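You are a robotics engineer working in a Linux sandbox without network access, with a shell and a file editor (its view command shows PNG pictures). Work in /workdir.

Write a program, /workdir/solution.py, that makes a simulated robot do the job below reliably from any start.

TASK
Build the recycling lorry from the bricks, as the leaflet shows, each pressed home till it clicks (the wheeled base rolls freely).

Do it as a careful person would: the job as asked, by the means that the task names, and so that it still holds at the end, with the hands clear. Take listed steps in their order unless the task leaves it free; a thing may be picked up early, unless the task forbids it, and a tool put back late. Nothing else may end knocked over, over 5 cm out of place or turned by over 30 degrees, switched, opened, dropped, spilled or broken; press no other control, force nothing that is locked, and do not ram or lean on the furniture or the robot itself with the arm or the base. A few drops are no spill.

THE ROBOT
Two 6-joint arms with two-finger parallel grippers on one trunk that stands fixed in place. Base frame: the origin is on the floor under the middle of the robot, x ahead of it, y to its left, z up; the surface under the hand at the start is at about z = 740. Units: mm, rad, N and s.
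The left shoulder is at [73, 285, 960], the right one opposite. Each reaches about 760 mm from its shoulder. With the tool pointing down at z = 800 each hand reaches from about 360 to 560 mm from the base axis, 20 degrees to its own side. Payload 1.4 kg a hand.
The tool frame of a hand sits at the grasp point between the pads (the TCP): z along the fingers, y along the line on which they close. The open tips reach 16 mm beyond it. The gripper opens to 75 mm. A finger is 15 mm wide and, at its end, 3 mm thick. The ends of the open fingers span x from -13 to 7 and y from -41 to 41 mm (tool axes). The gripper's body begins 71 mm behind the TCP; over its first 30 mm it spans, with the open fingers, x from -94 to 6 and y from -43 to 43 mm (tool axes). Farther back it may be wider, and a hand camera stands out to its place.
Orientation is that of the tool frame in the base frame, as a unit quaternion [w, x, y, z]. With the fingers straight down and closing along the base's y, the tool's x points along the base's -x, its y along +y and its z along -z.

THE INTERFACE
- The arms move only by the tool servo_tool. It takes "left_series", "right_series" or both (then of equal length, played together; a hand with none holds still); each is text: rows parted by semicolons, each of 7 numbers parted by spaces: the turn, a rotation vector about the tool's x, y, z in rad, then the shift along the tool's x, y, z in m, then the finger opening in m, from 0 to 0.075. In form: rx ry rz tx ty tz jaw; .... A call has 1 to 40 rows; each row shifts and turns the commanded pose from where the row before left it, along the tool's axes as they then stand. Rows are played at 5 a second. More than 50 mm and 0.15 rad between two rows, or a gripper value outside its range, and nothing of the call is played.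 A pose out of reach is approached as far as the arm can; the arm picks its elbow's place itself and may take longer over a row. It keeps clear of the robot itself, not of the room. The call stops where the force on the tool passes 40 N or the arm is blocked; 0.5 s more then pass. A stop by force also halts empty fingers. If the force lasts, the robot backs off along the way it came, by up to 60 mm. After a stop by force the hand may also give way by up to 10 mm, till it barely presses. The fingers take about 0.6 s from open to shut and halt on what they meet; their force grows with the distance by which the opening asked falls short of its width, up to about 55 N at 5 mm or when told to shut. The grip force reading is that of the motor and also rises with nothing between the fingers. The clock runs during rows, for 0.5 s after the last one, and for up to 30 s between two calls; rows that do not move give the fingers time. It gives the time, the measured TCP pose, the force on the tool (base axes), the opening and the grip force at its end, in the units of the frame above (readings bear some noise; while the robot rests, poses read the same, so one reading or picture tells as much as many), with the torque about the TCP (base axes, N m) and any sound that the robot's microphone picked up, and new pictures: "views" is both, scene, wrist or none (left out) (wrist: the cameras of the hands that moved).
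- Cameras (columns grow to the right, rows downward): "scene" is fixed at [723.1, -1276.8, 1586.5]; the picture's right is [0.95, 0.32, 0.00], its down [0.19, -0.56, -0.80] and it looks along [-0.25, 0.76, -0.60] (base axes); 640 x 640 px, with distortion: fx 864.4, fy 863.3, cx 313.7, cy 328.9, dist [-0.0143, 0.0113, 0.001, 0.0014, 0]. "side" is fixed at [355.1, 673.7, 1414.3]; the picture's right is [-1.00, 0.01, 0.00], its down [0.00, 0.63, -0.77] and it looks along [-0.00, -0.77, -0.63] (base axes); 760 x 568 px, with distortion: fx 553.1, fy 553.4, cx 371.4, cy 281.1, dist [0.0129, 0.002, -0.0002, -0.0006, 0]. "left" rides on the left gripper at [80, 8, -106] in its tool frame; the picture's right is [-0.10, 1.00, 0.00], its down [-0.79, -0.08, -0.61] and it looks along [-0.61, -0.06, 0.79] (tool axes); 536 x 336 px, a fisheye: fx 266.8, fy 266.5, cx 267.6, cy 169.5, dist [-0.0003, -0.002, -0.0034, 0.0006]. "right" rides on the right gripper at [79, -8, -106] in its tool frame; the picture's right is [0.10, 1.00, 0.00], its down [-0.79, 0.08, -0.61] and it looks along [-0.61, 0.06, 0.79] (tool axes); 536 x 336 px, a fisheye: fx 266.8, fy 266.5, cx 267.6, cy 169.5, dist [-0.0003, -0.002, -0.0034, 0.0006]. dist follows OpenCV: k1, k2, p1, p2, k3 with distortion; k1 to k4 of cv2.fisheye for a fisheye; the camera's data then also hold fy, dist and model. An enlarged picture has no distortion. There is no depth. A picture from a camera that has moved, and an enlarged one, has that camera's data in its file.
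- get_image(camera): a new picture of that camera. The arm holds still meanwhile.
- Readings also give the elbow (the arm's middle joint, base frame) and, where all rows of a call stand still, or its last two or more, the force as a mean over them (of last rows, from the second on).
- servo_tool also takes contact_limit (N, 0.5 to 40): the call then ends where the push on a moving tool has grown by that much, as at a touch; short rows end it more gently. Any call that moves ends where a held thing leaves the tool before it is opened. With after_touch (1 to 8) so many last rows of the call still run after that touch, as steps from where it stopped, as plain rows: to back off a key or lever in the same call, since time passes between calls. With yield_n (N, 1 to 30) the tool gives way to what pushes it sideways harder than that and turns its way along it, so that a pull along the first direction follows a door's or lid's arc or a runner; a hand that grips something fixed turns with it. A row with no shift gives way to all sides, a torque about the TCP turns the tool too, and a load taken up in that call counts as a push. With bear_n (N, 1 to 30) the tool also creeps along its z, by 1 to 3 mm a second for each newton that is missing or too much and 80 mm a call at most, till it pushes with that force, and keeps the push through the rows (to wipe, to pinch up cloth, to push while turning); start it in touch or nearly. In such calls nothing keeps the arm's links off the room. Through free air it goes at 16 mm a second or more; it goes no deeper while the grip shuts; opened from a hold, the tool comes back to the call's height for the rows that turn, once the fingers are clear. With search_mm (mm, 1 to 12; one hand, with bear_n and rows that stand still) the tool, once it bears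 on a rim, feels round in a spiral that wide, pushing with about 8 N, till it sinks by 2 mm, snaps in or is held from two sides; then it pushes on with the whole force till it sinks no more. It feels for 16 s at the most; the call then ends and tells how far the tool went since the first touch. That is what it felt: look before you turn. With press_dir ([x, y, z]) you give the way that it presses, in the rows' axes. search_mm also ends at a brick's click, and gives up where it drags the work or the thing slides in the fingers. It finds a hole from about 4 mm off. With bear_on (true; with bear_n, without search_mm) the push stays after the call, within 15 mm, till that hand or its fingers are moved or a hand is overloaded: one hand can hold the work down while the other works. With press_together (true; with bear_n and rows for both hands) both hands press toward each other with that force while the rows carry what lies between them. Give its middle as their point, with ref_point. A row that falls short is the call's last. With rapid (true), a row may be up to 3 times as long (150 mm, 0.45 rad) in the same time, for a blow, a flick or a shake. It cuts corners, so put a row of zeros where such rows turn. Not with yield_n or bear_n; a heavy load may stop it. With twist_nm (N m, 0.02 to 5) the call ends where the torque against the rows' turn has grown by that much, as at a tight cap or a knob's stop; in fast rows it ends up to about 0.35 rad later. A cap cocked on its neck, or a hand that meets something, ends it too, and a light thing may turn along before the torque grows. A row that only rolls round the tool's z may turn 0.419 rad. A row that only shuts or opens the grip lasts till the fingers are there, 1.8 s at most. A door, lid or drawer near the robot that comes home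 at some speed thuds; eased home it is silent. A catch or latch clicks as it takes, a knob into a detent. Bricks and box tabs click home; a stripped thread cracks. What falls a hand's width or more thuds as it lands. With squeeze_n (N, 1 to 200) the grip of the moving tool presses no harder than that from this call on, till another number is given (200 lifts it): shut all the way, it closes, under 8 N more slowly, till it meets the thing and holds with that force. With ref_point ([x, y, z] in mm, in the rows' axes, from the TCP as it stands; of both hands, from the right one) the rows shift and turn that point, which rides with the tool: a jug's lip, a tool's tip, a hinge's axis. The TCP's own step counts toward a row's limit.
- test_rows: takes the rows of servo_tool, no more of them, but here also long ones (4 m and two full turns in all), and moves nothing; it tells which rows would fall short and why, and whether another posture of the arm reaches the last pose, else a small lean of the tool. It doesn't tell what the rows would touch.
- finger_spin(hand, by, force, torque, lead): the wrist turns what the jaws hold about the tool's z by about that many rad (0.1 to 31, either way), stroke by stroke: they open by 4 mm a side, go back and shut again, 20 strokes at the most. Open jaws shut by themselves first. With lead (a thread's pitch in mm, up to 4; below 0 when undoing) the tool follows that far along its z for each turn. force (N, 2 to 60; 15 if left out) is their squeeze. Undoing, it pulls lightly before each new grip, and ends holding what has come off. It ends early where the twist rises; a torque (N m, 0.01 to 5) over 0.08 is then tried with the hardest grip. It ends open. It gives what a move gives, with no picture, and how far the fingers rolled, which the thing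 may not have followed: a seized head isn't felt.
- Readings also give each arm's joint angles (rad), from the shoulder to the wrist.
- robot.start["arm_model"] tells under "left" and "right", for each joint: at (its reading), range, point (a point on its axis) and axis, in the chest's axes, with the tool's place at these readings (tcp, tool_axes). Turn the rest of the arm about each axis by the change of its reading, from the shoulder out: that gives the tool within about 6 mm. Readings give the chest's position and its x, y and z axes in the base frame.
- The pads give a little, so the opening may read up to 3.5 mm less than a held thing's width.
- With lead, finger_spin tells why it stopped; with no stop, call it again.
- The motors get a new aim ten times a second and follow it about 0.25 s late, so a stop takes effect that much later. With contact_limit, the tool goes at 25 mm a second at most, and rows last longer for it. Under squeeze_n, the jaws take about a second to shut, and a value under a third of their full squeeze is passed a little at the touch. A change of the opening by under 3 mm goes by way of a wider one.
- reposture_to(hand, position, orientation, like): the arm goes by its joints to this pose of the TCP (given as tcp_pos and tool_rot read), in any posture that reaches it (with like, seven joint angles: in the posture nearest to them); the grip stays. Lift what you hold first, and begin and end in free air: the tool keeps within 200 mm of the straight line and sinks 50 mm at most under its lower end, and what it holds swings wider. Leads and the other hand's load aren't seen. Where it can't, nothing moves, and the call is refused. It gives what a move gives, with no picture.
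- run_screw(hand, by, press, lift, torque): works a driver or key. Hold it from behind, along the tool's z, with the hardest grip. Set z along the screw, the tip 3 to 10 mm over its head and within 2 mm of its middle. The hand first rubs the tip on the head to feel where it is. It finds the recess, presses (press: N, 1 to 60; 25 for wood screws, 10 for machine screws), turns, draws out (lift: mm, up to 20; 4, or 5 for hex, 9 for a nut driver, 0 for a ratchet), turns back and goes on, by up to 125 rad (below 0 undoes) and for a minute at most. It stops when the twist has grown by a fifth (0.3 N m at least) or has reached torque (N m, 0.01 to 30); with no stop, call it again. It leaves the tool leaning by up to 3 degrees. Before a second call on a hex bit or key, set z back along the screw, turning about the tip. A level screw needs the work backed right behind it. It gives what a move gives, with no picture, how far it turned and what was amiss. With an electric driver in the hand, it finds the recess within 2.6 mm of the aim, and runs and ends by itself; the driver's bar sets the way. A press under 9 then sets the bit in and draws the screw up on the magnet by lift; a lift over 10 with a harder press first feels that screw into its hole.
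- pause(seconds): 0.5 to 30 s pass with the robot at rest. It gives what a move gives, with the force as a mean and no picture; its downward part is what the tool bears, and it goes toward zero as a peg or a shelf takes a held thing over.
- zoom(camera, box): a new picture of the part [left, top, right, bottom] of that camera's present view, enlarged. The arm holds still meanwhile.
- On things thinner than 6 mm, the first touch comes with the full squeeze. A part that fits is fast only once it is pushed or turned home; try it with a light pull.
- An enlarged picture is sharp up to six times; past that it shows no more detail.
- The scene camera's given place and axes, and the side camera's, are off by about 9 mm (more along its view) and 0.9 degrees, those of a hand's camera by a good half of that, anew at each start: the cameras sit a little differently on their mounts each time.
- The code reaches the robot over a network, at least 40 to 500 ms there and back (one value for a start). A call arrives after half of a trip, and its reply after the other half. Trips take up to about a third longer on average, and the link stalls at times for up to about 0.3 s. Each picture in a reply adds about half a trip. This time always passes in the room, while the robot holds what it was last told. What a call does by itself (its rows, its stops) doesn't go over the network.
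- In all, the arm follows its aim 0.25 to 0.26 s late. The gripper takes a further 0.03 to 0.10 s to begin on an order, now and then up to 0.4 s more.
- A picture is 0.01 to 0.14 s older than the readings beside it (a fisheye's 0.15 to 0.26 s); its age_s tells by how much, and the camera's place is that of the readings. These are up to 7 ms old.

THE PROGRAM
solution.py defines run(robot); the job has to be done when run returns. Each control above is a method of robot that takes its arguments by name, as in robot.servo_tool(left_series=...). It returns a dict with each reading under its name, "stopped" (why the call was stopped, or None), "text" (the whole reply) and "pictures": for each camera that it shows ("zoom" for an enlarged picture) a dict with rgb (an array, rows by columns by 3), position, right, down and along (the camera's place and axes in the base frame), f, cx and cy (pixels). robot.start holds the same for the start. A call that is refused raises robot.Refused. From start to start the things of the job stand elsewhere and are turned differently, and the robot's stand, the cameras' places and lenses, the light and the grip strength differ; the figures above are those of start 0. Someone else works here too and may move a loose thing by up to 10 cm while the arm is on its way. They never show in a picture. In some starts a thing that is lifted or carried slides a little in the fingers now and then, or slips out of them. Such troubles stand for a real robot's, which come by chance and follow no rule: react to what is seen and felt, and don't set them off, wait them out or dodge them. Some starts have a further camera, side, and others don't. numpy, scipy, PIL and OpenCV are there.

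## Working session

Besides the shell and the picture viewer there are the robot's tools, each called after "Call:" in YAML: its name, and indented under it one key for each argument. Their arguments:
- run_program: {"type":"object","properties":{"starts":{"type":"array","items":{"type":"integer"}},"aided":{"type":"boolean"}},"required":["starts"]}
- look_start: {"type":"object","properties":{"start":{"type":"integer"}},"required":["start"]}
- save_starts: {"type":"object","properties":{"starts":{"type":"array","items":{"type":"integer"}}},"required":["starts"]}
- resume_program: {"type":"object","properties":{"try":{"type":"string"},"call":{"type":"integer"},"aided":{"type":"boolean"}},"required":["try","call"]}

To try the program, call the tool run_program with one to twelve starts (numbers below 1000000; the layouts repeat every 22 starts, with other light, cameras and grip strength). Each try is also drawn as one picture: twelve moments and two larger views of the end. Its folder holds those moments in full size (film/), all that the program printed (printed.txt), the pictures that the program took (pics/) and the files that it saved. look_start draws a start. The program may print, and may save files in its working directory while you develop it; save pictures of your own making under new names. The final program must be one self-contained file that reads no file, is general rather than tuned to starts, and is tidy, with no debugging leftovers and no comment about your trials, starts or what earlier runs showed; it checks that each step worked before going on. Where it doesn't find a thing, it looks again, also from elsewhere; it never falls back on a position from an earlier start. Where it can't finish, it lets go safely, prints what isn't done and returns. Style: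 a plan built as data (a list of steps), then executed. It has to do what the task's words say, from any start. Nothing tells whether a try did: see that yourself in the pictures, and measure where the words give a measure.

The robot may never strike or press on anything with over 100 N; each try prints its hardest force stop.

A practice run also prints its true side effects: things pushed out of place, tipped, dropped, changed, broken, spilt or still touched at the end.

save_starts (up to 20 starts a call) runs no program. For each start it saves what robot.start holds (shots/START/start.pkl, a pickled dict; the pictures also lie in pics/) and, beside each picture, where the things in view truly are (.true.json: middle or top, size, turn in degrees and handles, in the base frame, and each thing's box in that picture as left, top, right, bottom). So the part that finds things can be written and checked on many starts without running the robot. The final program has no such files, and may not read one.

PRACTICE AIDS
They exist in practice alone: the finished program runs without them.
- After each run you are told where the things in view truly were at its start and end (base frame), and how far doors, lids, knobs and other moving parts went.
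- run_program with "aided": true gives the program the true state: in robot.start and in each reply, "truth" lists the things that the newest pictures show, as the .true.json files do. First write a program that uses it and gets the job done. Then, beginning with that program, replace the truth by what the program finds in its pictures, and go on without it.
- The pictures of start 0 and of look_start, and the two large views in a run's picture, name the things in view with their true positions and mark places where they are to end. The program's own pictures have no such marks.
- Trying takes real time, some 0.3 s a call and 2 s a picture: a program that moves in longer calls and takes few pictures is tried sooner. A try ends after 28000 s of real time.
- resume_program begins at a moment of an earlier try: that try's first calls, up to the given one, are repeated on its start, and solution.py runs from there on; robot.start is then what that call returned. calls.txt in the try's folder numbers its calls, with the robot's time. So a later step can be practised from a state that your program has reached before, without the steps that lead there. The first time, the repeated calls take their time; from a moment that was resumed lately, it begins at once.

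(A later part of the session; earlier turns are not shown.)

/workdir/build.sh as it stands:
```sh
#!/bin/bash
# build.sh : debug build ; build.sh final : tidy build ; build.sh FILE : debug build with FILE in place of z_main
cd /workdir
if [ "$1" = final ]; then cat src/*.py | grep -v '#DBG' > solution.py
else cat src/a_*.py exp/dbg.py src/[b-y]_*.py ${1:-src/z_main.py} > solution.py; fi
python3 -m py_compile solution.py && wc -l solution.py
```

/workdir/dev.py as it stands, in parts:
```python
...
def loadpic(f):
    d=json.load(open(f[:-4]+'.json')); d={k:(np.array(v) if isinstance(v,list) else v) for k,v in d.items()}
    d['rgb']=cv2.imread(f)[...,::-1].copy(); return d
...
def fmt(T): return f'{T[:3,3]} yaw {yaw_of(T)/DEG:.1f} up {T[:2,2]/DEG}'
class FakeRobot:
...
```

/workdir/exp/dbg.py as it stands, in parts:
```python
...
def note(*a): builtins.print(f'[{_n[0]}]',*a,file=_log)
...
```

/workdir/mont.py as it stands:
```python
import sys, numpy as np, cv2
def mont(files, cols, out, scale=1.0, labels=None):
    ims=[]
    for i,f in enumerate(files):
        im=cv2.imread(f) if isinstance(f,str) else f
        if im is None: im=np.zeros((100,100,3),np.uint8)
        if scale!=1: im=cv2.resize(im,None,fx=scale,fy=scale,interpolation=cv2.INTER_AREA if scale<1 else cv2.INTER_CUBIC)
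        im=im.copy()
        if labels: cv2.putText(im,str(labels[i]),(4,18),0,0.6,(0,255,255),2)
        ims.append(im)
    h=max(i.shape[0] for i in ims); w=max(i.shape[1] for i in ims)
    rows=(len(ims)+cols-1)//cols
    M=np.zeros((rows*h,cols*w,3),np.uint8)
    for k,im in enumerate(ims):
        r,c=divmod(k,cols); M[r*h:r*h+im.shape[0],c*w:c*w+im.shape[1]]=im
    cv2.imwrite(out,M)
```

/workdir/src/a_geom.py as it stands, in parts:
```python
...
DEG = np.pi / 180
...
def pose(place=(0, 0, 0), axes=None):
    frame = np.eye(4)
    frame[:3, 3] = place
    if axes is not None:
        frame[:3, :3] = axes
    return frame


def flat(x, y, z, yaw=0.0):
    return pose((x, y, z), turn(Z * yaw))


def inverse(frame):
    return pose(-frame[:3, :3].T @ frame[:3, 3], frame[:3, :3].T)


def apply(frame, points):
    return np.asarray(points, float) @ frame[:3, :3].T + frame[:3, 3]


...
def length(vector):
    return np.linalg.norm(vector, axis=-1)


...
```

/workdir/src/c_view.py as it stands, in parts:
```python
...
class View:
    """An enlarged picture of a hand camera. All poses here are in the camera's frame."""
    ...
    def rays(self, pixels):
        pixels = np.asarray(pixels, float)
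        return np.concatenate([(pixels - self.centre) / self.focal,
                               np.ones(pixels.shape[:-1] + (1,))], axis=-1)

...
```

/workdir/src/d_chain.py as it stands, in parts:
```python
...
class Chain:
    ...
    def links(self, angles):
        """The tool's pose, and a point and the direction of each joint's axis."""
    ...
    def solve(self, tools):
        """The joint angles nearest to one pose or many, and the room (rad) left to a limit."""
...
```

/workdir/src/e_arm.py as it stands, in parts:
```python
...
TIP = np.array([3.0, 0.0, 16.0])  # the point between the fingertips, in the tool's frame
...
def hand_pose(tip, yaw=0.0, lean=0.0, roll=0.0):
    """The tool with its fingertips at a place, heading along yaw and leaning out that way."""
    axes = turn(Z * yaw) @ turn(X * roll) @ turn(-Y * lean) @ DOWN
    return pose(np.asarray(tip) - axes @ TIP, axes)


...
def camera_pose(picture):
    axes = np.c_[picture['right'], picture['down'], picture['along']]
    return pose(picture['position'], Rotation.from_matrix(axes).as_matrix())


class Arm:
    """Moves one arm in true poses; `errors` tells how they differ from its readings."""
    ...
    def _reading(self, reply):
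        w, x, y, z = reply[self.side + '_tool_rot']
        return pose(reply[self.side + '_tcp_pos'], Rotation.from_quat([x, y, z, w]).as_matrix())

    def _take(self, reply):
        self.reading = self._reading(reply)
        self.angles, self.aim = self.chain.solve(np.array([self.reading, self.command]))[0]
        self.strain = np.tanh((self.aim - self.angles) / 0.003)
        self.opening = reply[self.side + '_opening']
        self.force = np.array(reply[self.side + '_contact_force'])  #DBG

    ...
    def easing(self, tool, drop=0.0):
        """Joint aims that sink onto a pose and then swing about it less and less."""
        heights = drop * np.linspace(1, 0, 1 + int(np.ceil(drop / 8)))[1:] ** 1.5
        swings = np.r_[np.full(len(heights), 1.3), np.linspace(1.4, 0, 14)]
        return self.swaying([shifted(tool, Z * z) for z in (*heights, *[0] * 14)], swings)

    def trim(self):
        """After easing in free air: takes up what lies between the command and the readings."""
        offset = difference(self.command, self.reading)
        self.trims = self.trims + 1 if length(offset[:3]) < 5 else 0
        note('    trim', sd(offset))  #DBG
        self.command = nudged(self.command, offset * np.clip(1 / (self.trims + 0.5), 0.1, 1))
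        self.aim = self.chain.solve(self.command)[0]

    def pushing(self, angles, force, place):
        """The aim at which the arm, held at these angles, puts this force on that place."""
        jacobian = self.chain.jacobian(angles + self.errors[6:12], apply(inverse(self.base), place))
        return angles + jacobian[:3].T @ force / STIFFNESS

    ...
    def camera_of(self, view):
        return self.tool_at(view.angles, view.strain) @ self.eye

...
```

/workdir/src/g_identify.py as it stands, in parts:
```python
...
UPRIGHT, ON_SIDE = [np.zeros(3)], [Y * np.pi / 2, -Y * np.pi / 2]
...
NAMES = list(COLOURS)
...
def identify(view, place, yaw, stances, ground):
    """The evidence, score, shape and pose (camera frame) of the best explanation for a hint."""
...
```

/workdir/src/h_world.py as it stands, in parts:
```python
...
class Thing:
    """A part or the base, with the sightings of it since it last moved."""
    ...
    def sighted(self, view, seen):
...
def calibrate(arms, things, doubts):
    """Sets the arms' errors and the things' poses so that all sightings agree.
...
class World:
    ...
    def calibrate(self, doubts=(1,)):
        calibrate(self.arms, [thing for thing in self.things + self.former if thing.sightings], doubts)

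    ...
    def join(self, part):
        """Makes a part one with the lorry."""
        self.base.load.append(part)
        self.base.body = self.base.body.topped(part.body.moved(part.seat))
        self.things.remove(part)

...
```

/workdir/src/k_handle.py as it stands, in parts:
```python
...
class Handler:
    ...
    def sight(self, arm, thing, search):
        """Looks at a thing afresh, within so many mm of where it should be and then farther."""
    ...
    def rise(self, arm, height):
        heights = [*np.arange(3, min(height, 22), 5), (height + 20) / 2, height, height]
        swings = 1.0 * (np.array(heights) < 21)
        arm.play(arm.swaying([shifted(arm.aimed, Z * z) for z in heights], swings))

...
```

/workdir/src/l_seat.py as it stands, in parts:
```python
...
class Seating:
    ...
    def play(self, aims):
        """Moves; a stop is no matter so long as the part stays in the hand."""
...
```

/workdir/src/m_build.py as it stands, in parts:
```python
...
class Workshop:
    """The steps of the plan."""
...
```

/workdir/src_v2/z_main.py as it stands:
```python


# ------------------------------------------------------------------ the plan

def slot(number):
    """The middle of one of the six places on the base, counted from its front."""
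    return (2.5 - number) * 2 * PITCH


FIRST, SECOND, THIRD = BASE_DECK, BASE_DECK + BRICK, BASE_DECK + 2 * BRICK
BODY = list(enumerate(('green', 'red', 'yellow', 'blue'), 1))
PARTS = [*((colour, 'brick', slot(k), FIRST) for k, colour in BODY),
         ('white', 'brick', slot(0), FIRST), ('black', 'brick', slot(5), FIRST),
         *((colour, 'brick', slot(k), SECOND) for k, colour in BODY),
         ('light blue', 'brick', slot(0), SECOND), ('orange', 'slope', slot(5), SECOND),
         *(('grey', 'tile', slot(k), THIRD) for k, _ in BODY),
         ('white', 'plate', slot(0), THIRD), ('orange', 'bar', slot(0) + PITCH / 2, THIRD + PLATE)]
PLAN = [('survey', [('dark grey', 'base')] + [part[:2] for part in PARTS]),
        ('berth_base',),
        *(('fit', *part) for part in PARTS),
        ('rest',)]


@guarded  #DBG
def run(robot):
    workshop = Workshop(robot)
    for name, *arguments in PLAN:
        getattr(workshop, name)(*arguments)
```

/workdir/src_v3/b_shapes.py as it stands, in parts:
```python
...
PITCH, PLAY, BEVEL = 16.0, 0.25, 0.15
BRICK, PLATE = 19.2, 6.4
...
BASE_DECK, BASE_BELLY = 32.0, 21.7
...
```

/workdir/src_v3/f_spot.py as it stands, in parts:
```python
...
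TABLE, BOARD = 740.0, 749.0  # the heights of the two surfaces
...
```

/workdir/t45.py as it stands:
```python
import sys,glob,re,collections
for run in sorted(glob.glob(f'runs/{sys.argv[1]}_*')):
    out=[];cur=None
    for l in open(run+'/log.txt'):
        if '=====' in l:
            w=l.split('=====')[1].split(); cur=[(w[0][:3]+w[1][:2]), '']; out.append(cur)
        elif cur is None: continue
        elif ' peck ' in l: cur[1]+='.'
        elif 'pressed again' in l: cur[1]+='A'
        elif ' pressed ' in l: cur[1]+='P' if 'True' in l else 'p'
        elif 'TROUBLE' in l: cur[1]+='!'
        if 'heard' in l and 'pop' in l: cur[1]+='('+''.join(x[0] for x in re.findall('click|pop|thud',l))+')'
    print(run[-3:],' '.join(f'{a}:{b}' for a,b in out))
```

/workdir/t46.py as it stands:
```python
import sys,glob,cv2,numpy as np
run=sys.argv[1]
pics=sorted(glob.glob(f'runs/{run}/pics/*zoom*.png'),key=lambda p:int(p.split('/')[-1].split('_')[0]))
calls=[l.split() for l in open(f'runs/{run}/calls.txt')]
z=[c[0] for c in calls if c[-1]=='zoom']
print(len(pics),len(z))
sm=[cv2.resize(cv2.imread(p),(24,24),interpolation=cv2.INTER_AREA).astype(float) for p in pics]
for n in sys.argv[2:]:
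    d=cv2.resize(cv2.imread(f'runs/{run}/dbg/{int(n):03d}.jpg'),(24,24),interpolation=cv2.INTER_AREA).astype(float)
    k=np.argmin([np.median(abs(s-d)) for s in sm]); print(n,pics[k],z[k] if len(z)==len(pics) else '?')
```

```bash
cd /workdir; cat t34.py | head -20; cat > t47.py <<'E'
from dev import *
run='025_start119'
st=pickle.load(open('shots/119/start.pkl','rb'))
arm=Arm(FakeRobot(st),'right'); arm.sight=np.array([-0.61,-3.42,-0.84])
pics=sorted(glob.glob(f'runs/{run}/pics/*zoom*.png'),key=lambda p:int(p.split('/')[-1].split('_')[0]))
js=[json.load(open(p[:-4]+'.json')) for p in pics]
things=[];info={}
for f in sorted(glob.glob(f'runs/{run}/cmp/*.pkl')):
    d=pickle.load(open(f,'rb')); im=cv2.imdecode(d['jpg'],1)
    c=[k for k,j in enumerate(js) if abs(j['f']-d['f'])<.06 and abs(j['cx']-d['c'][0])<.06 and abs(j['cy']-d['c'][1])<.06]
    c=[k for k in c if abs(cv2.imread(pics[k]).astype(int)-im[...,::-1]).mean()<1]
    if not c or d['lorry_score']<.7: continue
    p={k:np.array(v) for k,v in js[c[0]].items()}
    class V: pass
    v=V(); v.arm=arm; v.angles=arm.chain.solve(camera_pose(p)@inverse(arm.mount))[0]; v.strain=np.zeros(6)
    t=Thing('base',arm.camera_of(v)@d['lorry']); t.sighted(v,d['lorry']); things.append(t); info[int(f[-7:-4])]=t
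print(len(things))
# loose parts from the survey
for k in range(6,150):
    p=loadpic(pics[k])
    if p['position'][1]>150 or p['f']<600: continue
    v=View(p); v.arm=arm; v.angles=arm.chain.solve(camera_pose(p)@inverse(arm.mount))[0]; v.strain=np.zeros(6)
    if length(arm.chain.links(v.angles)[0][:3,3]-(camera_pose(p)@inverse(arm.mount))[:3,3])>1: continue
    cam=arm.camera_of(v); ray=cam[:3,:3]@v.rays([268,268]); place=cam[:3,3]+ray*(762-cam[2,3])/ray[2]
    best=max((identify(v,place,y,{'brick':UPRIGHT},BOARD) for y in (0,.4,.8,1.2)),key=lambda f:f[0])
    if best[1]>.78:
        T=cam@best[3]; t=next((t for t in things if t.shape=='brick' and length(t.frame[:3,3]-T[:3,3])<25),None)
        if t is None: t=Thing('brick',T); things.append(t)
        t.sighted(v,best[3])
print(len(things),sum(len(t.sightings) for t in things))
calibrate([arm],things,(8,4,2,1,1))
print(arm.errors); 
for n in (80,124): print(n,fmt(info[n].frame))
pickle.dump(arm.errors,open('err119.pkl','wb'))
E
time python3 t47.py
```

```text
from dev import *
def loadcmp(f):
    d=pickle.load(open(f,'rb')); v=View(dict(rgb=cv2.imdecode(d['jpg'],1),f=d['f'],cx=d['c'][0],cy=d['c'][1]))
    v.screens.append((finger_screens(d['opening']).moved(inverse(d['eye'])),1.5))
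    body=SHAPES['base']
    for sh,seat in [l[:2] for l in d['load']]: body=body.topped(SHAPES[sh].moved(seat))
    return d,v,body
if __name__=='__main__':
    ims=[]
    for f in ('023_start9/cmp/073','023_start16/cmp/085','023_start21/cmp/070','023_start0/cmp/060'):
        f=sorted(glob.glob('runs/'+f[:-1]+'*.pkl'))[0]
        d,v,body=loadcmp(f); im=cv2.resize(v.rgb[...,::-1],None,fx=2,fy=2); im=(255*(im/255.)**.55).astype(np.uint8)
        for end in (-1,1):
          for ax,col in ((80,(0,255,0)),):
            for y in (-37,37,-25,25):
                a=np.linspace(0,2*np.pi,40); p=np.c_[end*ax+15*np.cos(a),np.full(40,y),15+15*np.sin(a)]
                for q in v.project(apply(d['lorry'],p)): cv2.circle(im,tuple((q*2).astype(int)),1,col,-1)
        c=v.project(apply(d['lorry'],[np.sign(d['seat'][0,3])*80,0,15]))*2; c=c.astype(int)
        ims.append(cv2.getRectSubPix(im,(560,420),(float(c[0]),float(c[1]))))
    cv2.imwrite('v/a.png',np.vstack([np.hstack(ims[:2]),np.hstack(ims[2:])]))
83
98 110
[ 0.98 -0.65  1.3   0.   -0.01 -0.   -0.01  0.02 -0.01  0.07  0.01 -0.02  0.    0.    0.    0.    0.    0.   -0.01 -0.   -0.  ]
80 [ 473.74 -256.24  749.  ] yaw 91.8 up [0.01 0.01]
124 [ 475.07 -234.41  748.98] yaw 92.4 up [-0.01  0.  ]
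real	0m39.559s
user	0m37.832s
sys	0m0.952s
```

```bash
cd /workdir; cat > exp/e21.py <<'E'
def rebuild(robot, frame, parts):
    st=pickle.load(open('/workdir/shots/119/start.pkl','rb'))
    st.update({k:v for k,v in robot.start.items() if k!='pictures'})
    class R:
        start=st; Refused=robot.Refused
        def __getattr__(s,n): return getattr(robot,n)
    w=Workshop(R()); arm=w.arm=w.scout.working=w.world.arms[1]
    arm.sight=np.array([-0.61,-3.42,-0.84]); arm.errors=pickle.load(open('/workdir/err119.pkl','rb')); arm.jaw=64.
    w.world.mat=(500,-150,0,130,390,BOARD); w.world.far=640; w.world.near=370
    base=Thing('base',frame); base.weight=9; w.world.things=[base]
    for colour,shape,place,height in parts:
        t=Thing(shape,frame); t.misfits[NAMES.index(colour)]=-9; t.seat=pose([place,0,height]); w.world.things.append(t); w.world.join(t)
    return w,arm,base
def slot(number): return (2.5 - number) * 2 * PITCH
FIRST, SECOND, THIRD = BASE_DECK, BASE_DECK + BRICK, BASE_DECK + 2 * BRICK
BODY = list(enumerate(('green', 'red', 'yellow', 'blue'), 1))
PARTS = [*((colour, 'brick', slot(k), FIRST) for k, colour in BODY),
         ('white', 'brick', slot(0), FIRST), ('black', 'brick', slot(5), FIRST),
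         *((colour, 'brick', slot(k), SECOND) for k, colour in BODY)]
@guarded
def run(robot):
    n=6 if robot.start['clock']<720 else 8
    w,arm,base=rebuild(robot,flat(473.4,-245,749,92*DEG) if n==6 else flat(475,-234,749,92.4*DEG),PARTS[:n])
    part=base.load[-1]
    w.hands.sight(arm,base,14); w.hands.sight(arm,base,14)
    q=0 if (inverse(base.frame)@arm.tool)[0,0]<0 else 2
    def tool(z): return base.frame@part.seat@flat(0,0,BRICK+z,q*np.pi/2)@hand_pose([-2,0,0.7],0,14*DEG)
    arm.play(arm.easing(tool(25),0),13)
    for _ in range(3): arm.play(arm.easing(tool(25))); arm.trim()
    for force in (2,4,7,10,14,18,22,26,30):
        w.hands.sight(arm,base,6)
        arm.play(arm.easing(tool(2),20))
        w.hands.sight(arm,base,6)
        note('tip',apply(inverse(base.frame@part.seat)@arm.tool,TIP))
        q0=arm.solve(tool(0))[0]; spot=apply(tool(0),TIP)
        arm.play([arm.pushing(q0,-Z*force*s,spot) for s in (0,.3,.6,.85,1,1,1,1,.6,.3,0,0)])
        note('pushed',force,w.link.clicks,arm.force)
        w.hands.rise(arm,22)
        if w.link.clicks: break
    w.hands.sight(arm,base,6)
E
sed -n '426p;574p' runs/025_start119/calls.txt; ./build.sh exp/e21.py
```

```text
426 609.5 s zoom
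574 950.4 s zoom
2201 solution.py
```

Call:
resume_program:
  try: "025_start119"
  call: 426

```text
start 119: the program ran to its end; ended at 615 s after 3 calls; force stops 1, the hardest at 40 N; side effects: none; picture: runs/027_start119/film.png
truly, at the start (base frame, mm): dark grey wheeled base middle [585.0, -222.0, 767.0], turned -89.0 degrees; blue two-by-three brick middle [403.0, -19.0, 760.0], turned -43.0 degrees; yellow two-by-three brick middle [429.0, -236.0, 761.0], turned -111.0 degrees; red two-by-three brick middle [425.0, -143.0, 761.0], turned -123.0 degrees; green two-by-three brick middle [616.0, 206.0, 759.0], turned 90.0 degrees; black two-by-three brick middle [435.0, -76.0, 761.0], turned -175.0 degrees; white two-by-three brick middle [383.0, 208.0, 756.0], turned 41.0 degrees; blue two-by-three brick middle [625.0, 41.0, 761.0], turned -132.0 degrees; yellow two-by-three brick middle [504.0, -247.0, 761.0], turned -167.0 degrees; red two-by-three brick middle [526.0, 255.0, 752.0], turned -153.0 degrees; green two-by-three brick middle [477.0, 86.0, 761.0], turned -163.0 degrees; orange two-by-three sloped brick middle [563.0, -455.0, 761.0], turned -79.0 degrees; light blue two-by-three brick middle [378.0, 54.0, 758.0], turned -119.0 degrees; grey two-by-three building tile middle [380.0, -446.0, 750.0], turned -55.0 degrees; grey two-by-three building tile middle [566.0, -534.0, 752.0], turned -139.0 degrees; grey two-by-three building tile middle [370.0, -521.0, 748.0], turned -23.0 degrees
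truly, at the end (base frame, mm): dark grey wheeled base middle [485.0, -240.0, 767.0], turned -88.0 degrees; blue two-by-three brick middle [487.0, -287.0, 793.0], turned 2.0 degrees; yellow two-by-three brick middle [486.0, -256.0, 793.0], turned 2.0 degrees; red two-by-three brick middle [485.0, -224.0, 793.0], turned 2.0 degrees; green two-by-three brick middle [616.0, 206.0, 758.0], turned 90.0 degrees; black two-by-three brick middle [488.0, -319.0, 793.0], turned -178.0 degrees; white two-by-three brick middle [482.0, -160.0, 793.0], turned 2.0 degrees; blue two-by-three brick middle [625.0, 41.0, 761.0], turned -132.0 degrees; yellow two-by-three brick middle [466.0, -544.0, 761.0], turned 60.0 degrees; red two-by-three brick middle [526.0, 255.0, 752.0], turned -153.0 degrees; green two-by-three brick middle [483.0, -192.0, 793.0], turned -178.0 degrees; orange two-by-three sloped brick middle [563.0, -455.0, 761.0], turned -79.0 degrees; light blue two-by-three brick middle [378.0, 54.0, 758.0], turned -119.0 degrees; grey two-by-three building tile middle [380.0, -446.0, 750.0], turned -55.0 degrees; grey two-by-three building tile middle [566.0, -534.0, 752.0], turned -139.0 degrees; grey two-by-three building tile middle [370.0, -521.0, 748.0], turned -23.0 degrees
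EXC Trouble('the dark grey base is not where it was')
```

```bash
cd /workdir; cat runs/027_start119/log.txt | head; ls runs/027_start119 runs/027_start119/dbg; python3 -c "
from mont import *; import glob
mont(sorted(glob.glob('runs/027_start119/dbg/*.jpg')),3,'v/a.png',.6)"
```

```text
[0]     slots [  0. -26.  13. -32. -17. 138.  21.] -607
[0]     slots [   0.   53. -167.  -96.  -38.  160. -144.] -463
[0]     slots [   0.    3. -111.  -28.  -10.   73. -166.] -300
[0]     slots [  0.  26. -73.  10.  -1. -21. -73.] -225
[1]   sight 14 0.19 [110.79   0.72  -1.29] [-1.5  2.8 -2.7]
[1]     slots [  0.  23. -81. -40.  11. 144.   2.] -586
[1]     slots [   0.   61. -152.  -77.   51.  129. -149.] -443
[1]     slots [   0.    1.  -65.  -40.   24.   82. -131.] -316
[1]     slots [   0. -104.  -74.  -31.   46.   -6.  -72.] -244
[2]   sight 30 0.21 [106.93 -19.9  -16.07] [-1.5  5.2 -7.7]
runs/027_start119:
calls.txt
dbg
film
film.png
log.txt
pics
printed.txt
solution.py

runs/027_start119/dbg:
001.jpg
002.jpg
003.jpg
```

View /workdir/v/a.png

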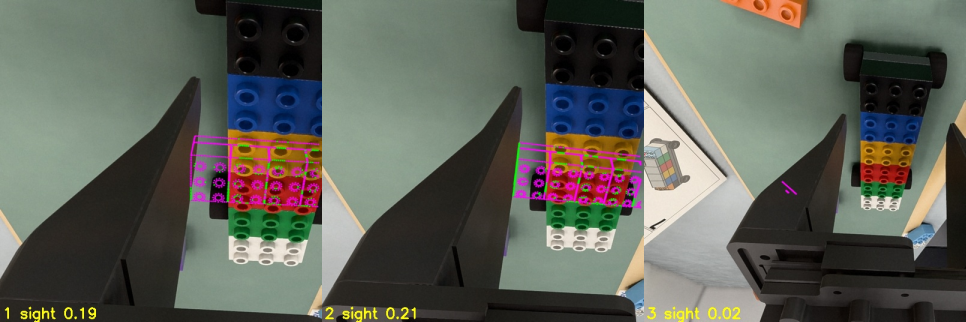

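```bash
cd /workdir; python3 - <<'E'
s=open('exp/e21.py').read()
s=s.replace("    st.update({k:v for k,v in robot.start.items() if k!='pictures'})\n","")
s=s.replace("    arm.sight=np","    r=robot.pause(seconds=.5)\n    for a in w.world.arms: a.command=a._reading(r); a._take(r)\n    w.clock=r['clock']\n    arm.sight=np")
s=s.replace("n=6 if robot.start['clock']<720 else 8","n=6 if robot.pause(seconds=.5)['clock']<720 else 8")
open('exp/e21.py','w').write(s)
E
./build.sh exp/e21.py
```

```text
2203 solution.py
```

Call:
resume_program:
  try: "025_start119"
  call: 426

```text
start 119: the program ran to its end; ended at 699 s after 44 calls; force stops 0; side effects: none; picture: runs/028_start119/film.png
truly, at the start (base frame, mm): dark grey wheeled base middle [585.0, -222.0, 767.0], turned -89.0 degrees; blue two-by-three brick middle [403.0, -19.0, 760.0], turned -43.0 degrees; yellow two-by-three brick middle [429.0, -236.0, 761.0], turned -111.0 degrees; red two-by-three brick middle [425.0, -143.0, 761.0], turned -123.0 degrees; green two-by-three brick middle [616.0, 206.0, 759.0], turned 90.0 degrees; black two-by-three brick middle [435.0, -76.0, 761.0], turned -175.0 degrees; white two-by-three brick middle [383.0, 208.0, 756.0], turned 41.0 degrees; blue two-by-three brick middle [625.0, 41.0, 761.0], turned -132.0 degrees; yellow two-by-three brick middle [504.0, -247.0, 761.0], turned -167.0 degrees; red two-by-three brick middle [526.0, 255.0, 752.0], turned -153.0 degrees; green two-by-three brick middle [477.0, 86.0, 761.0], turned -163.0 degrees; orange two-by-three sloped brick middle [563.0, -455.0, 761.0], turned -79.0 degrees; light blue two-by-three brick middle [378.0, 54.0, 758.0], turned -119.0 degrees; grey two-by-three building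 tile middle [380.0, -446.0, 750.0], turned -55.0 degrees; grey two-by-three building tile middle [566.0, -534.0, 752.0], turned -139.0 degrees; grey two-by-three building tile middle [370.0, -521.0, 748.0], turned -23.0 degrees
truly, at the end (base frame, mm): dark grey wheeled base middle [485.0, -244.0, 767.0], turned -88.0 degrees; blue two-by-three brick middle [487.0, -292.0, 793.0], turned 2.0 degrees; yellow two-by-three brick middle [486.0, -260.0, 793.0], turned 2.0 degrees; red two-by-three brick middle [485.0, -228.0, 793.0], turned 2.0 degrees; green two-by-three brick middle [616.0, 206.0, 758.0], turned 90.0 degrees; black two-by-three brick middle [488.0, -324.0, 793.0], turned -178.0 degrees; white two-by-three brick middle [482.0, -164.0, 793.0], turned 2.0 degrees; blue two-by-three brick middle [625.0, 41.0, 761.0], turned -132.0 degrees; yellow two-by-three brick middle [466.0, -544.0, 761.0], turned 60.0 degrees; red two-by-three brick middle [526.0, 255.0, 752.0], turned -153.0 degrees; green two-by-three brick middle [483.0, -196.0, 793.0], turned -178.0 degrees; orange two-by-three sloped brick middle [563.0, -455.0, 761.0], turned -79.0 degrees; light blue two-by-three brick middle [378.0, 54.0, 758.0], turned -119.0 degrees; grey two-by-three building tile middle [380.0, -446.0, 750.0], turned -55.0 degrees; grey two-by-three building tile middle [566.0, -534.0, 752.0], turned -139.0 degrees; grey two-by-three building tile middle [370.0, -521.0, 748.0], turned -23.0 degrees
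```

```bash
cd /workdir; grep -v "slots\|trim" runs/028_start119/log.txt | sed 's/  */ /g' | cut -c1-120
```

```text
[1] sight 14 0.77 [1.14 0.5 1.06] [0.3 0.1 0.2]
[2] sight 14 0.77 [ 0.03 0.01 -0.08] [ 0. 0. -0.]
[3] sight 6 0.78 [-1.46 0.69 -0.71] [ 0.5 0.1 -0.1]
[4] sight 6 0.7 [-0.79 -0.32 -0.11] [-0.5 -0. -0. ]
[4] tip [-0.95 -1.96 23.33]
[4] pushed 2 0 [-0.3 -0.1 0.3]
[5] sight 6 0.76 [-0.39 0.73 0.54] [ 0.3 -0.1 -0. ]
[6] sight 6 0.69 [-0.75 -0.2 -0.67] [-0.1 0. -0.1]
[6] tip [-0.59 -0.09 23.25]
[6] pushed 4 0 [-0.1 -0.2 0.7]
[7] sight 6 0.75 [0.37 0.13 0.73] [ 0.1 -0.1 0. ]
[8] sight 6 0.69 [-1.65 -0.27 -0.51] [-0.3 -0.1 0. ]
[8] tip [-0.4 -0.57 23.68]
[8] pushed 7 0 [ 2.4 -0.5 0.8]
[9] sight 6 0.74 [0.1 0.49 0.88] [0.3 0. 0.1]
[10] sight 6 0.69 [-0.58 -0.57 -0.48] [-0.1 0. -0.1]
[10] tip [-1.54 -1.11 23.1 ]
[10] pushed 10 0 [-3.6 0.8 0.1]
[11] sight 6 0.74 [-0.37 0.28 0.4 ] [-0.2 0. -0.1]
[12] sight 6 0.69 [ 1.13 -0.31 -1.2 ] [ 0. 0.2 -0. ]
[12] tip [-3.12 -0.92 24.11]
[12] pushed 14 0 [-2.1 0.1 0.9]
[13] sight 6 0.74 [-0.53 0.55 1.23] [ 0.2 -0.2 0.1]
[14] sight 6 0.7 [-0.5 -0.53 -0.74] [-0.2 -0. -0.1]
[14] tip [-0.98 -0.97 23.85]
[14] pushed 18 0 [ 3.2 -0.2 -0.9]
[15] sight 6 0.75 [0.76 0.2 0.71] [-0.1 -0.1 -0. ]
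[16] sight 6 0.69 [-0.75 -0.32 -0.48] [-0.3 -0. -0. ]
[16] tip [-1.04 -0.33 23.32]
[16] robot: ['heard: click']
[16] pushed 22 1 [-0.1 -0.2 1.6]
[17] sight 6 0.74 [-0.53 -0.25 0.35] [-0.1 0. -0.1]
[17] end cpu 12 wall 194 rss 130
```

```bash
cd /workdir
n=$(grep -n "===== grey tile" runs/025_start120/log.txt | head -1 | cut -d: -f1); sed -n "$n,+75p" runs/025_start120/log.txt | grep -v "slots\|trim" | sed 's/  */ /g; s/\[ /[/g; s/ \]/]/g' | cut -c1-135; grep -n "push_on" -A16 src_v2/m_build.py | sed -n 1,22p
```

```text
[142] ===== grey tile 48.0 70.4 [513.5 -384. 749.] yaw 150.0 up [0. 0.] cpu 132 wall 2475
[142] direct 0.0
[143] sight 14 0.77 [-3.73 3.65 1.48] [-0.3 0.3 -0.7]
[144] sight 5 0.65 [1.06 0.31 -0.47] [-0. -0.5 0.2]
[144] at grip [1.92 -0.29 1.63] force [-1.1 0.7 0.3]
[145] sight 5 0.72 [3.56 1.81 3.91] [-0.6 -2.3 0.7]
[145] at grip [5.6 -1.06 -2.34] force [-1.5 0.1 0.6]
[146] sight 5 0.68 [-4.05 0.15 -3.9] [0.8 3.1 -0.6]
[146] at grip [-9.13 1.96 2.45] force [0.9 0.7 -0.3]
[147] sight 5 0.74 [0.16 -1.29 0.08] [-0.2 -0.8 0.4]
[147] at grip [3.61 -1.71 1.6] force [-0.4 -0.2 0.2]
[148] held 0.91 [0.02 -0.34 0.22] [-0.1 0.1 0.1] opening 46.8
[148] tips [-3.69 0.01 2.16] lean -13
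[149] cmp 0.8 0.82 held [-0.93 -0.23 -0.85] [-0.1 0.1 0.1] lorry [-4.67 -2.1 0.97] [0.1 0.1 -0.3]
[150] cmp 0.8 0.8 held [1.43 0.59 1.48] [3.3 -0.2 -2.9] lorry [-1.32 0.98 -0.6] [0. 0.2 -0.]
[151] cmp 0.77 0.79 held [0.81 0.54 0.97] [0.8 -0.5 -0.5] lorry [1.15 -0.38 0.49] [0. -0.1 0.1]
[151] peck [-1.01 0.32 6.74] [0.7 -0.5 -0.8] level [-1.89 0.15] rolled 1.3 drift [1.22 1.17 0.] [0.2 0.1 0.1] F [-0.4 -0.4 6.3]
[151] seating the grey tile has slid too far in the fingers
[151] TROUBLE the grey tile has slid too far in the fingers
[151] direct 0.0
[152] sight 14 0.77 [-1.5 -0.19 0.01] [0.2 0.5 -0.7]
[153] sight 5 0.7 [0.42 -0.9 0.05] [-0.1 -0.4 0.]
[153] at grip [0.47 -1.81 1.85] force [-2.4 -0.1 -0.9]
[154] sight 5 0.74 [4.11 2.28 4.07] [-0.6 -2.5 0.5]
[154] at grip [5.93 -0.36 -2.67] force [-0.5 0.2 1.9]
[155] sight 5 0.68 [-4.4 -1.75 -4.] [0.6 3.5 -0.6]
[155] at grip [-8.05 2.34 3.78] force [0. 0.7 0.4]
[156] sight 5 0.74 [3.74 1.83 4.33] [-0.8 -3.5 0.8]
[156] at grip [9.1 -2.26 -2.6] force [-1.4 0.7 -0.4]
[156] TROUBLE the fingers did not get down beside the part
[156] direct 2.0
[157] sight 14 0.81 [-4.85 -1.16 -3.89] [0.9 2.9 -0.7]
[158] sight 5 0.7 [0.87 -1.84 -0.02] [-0.4 -0.4 0.3]
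[158] at grip [2.03 -1.19 1.56] force [0.9 -0.1 1.]
[159] sight 5 0.74 [-1.1 2.16 -0.12] [-0.1 0.1 -0.2]
[159] at grip [1.45 0.2 1.69] force [-1.6 0.7 1.]
[160] sight 5 0.76 [1.14 -1.67 -0.52] [0.2 -0. 0.3]
[160] at grip [0.87 -1.26 2.1] force [-0.4 0.7 0.7]
[161] sight 5 0.74 [-0.46 0.47 0.37] [-0. -0. -0.2]
[161] at grip [0.51 -0.67 1.89] force [-0.4 0. 1.9]
[162] held 0.84 [0.36 0.18 0.62] [-0.3 -0.1 0.3] opening 46.4
[162] tips [-0.82 0.11 2.04] lean -13
[163] cmp 0.85 0.81 held [-0.88 -0.09 -0.75] [0.6 0.1 -0.5] lorry [-4.81 -1.92 0.65] [0.1 0.1 -0.2]
[164] cmp 0.75 0.8 held [2.01 1.11 1.97] [5.5 -0.5 -4.8] lorry [-0.45 0.18 -0.31] [-0.1 0.3 0.]
[165] cmp 0.84 0.77 held [-0.02 0.12 0.15] [-1.8 -0.2 1.7] lorry [-0.37 -0.84 0.5] [0. -0.1 -0.1]
[165] peck [-1. -0.4 7.56] [-2.4 -0.2 1.8] level [-1.9 -0.66] rolled -0.2 drift [1.22 1.17 0.] [0.2 0.1 0.1] F [-0.8 0.4 5.9]
[166] cmp 0.81 0.79 held [0.99 0.53 0.93] [0.1 -0.5 -0.1] lorry [1.15 0.45 0.42] [-0. -0.2 0.2]
[166] peck [0.51 -1.28 7.79] [0. -0.4 -0.6] level [-0.41 -1.46] rolled 1.4 drift [0.55 0.94 0.] [-0.2 -0. 0.5] F [1.1 0.2 6.1]
[166] seating the grey tile has slid too far in the fingers
[166] TROUBLE the grey tile has slid too far in the fingers
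[166] direct 0.0
[167] sight 14 0.78 [-0.9 -0.38 0.02] [0.5 0.2 -0.3]
[168] sight 5 0.69 [-0.17 1.32 0.03] [-0.4 -0.4 -0.]
[168] at grip [0.39 1.12 1.66] force [-2.9 0.2 -0.2]
[169] sight 5 0.76 [-0.39 -0.42 -0.01] [-0. 0.2 0.1]
[169] at grip [1.55 -0.77 2.39] force [-1.2 0.6 0.9]
[170] sight 5 0.77 [0.08 0.5 0.41] [-0. -0.1 -0.2]
[170] at grip [1.36 -0.98 1.68] force [1.5 -0.1 1.8]
[171] sight 5 0.76 [0.09 0.28 -0.72] [-0. 0.1 -0.]
[171] at grip [0.09 -1.02 1.74] force [0.6 -1. 1.7]
[172] held 0.88 [0.04 0.76 0.14] [-0.3 0. 0.2] opening 46.4
[172] tips [-0.33 0.04 2.37] lean -13
[173] cmp 0.83 0.82 held [-0.89 -0.22 -0.78] [0.3 0.2 -0.2] lorry [-0.89 -0.12 0.55] [0. -0.3 -0.2]
[174] cmp 0.8 0.8 held [1.33 0.83 1.39] [3.9 -0.3 -3.5] lorry [-0.36 0.7 -0.48] [0. 0. -0.]
[175] cmp 0.8 0.79 held [-0.19 -0.03 -0.05] [-0.1 0.4 0.2] lorry [0.18 -0.44 0.28] [0. 0. 0.]
[175] peck [-0.88 0.58 5.6] [0.1 0.3 -0.5] level [-1.78 0.38] rolled 0.1 drift [0.55 0.94 0.] [-0.2 -0. 0.5] F [1.5 0.5 5.]
[176] cmp 0.8 0.79 held [0.43 0.22 0.39] [0.7 -0.3 -0.6] lorry [0.76 -0.16 0.34] [-0.1 0.1 0.2]
[176] peck [-0.12 -1.13 6.19] [0.9 -0.5 -1.] level [-1.01 -1.31] rolled 0.7 drift [-0.07 1.07 0.] [-0.1 0.1 0.3] F [1.5 0.1 5.2]
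[177] cmp 0.79 0.8 held [-0.03 0.04 -0.08] [0.5 -0.1 -0.4] lorry [-0.27 -0.14 0.32] [0.2 0. -0.2]
[177] peck [1. -0.26 6.35] [0. -0.3 -0.2] level [0.09 -0.49] rolled -0.3 drift [-0.43 0.62 0.] [0.2 -0.1 -0.] F [3.5 1.2 6.5]
```

```bash
cd /workdir; python3 -c "
from mont import *
mont([f'runs/025_start120/dbg/{n:03d}.jpg' for n in (144,145,148,149,150,151)],3,'v/a.png',.8)"
```

```text
(no output)
```

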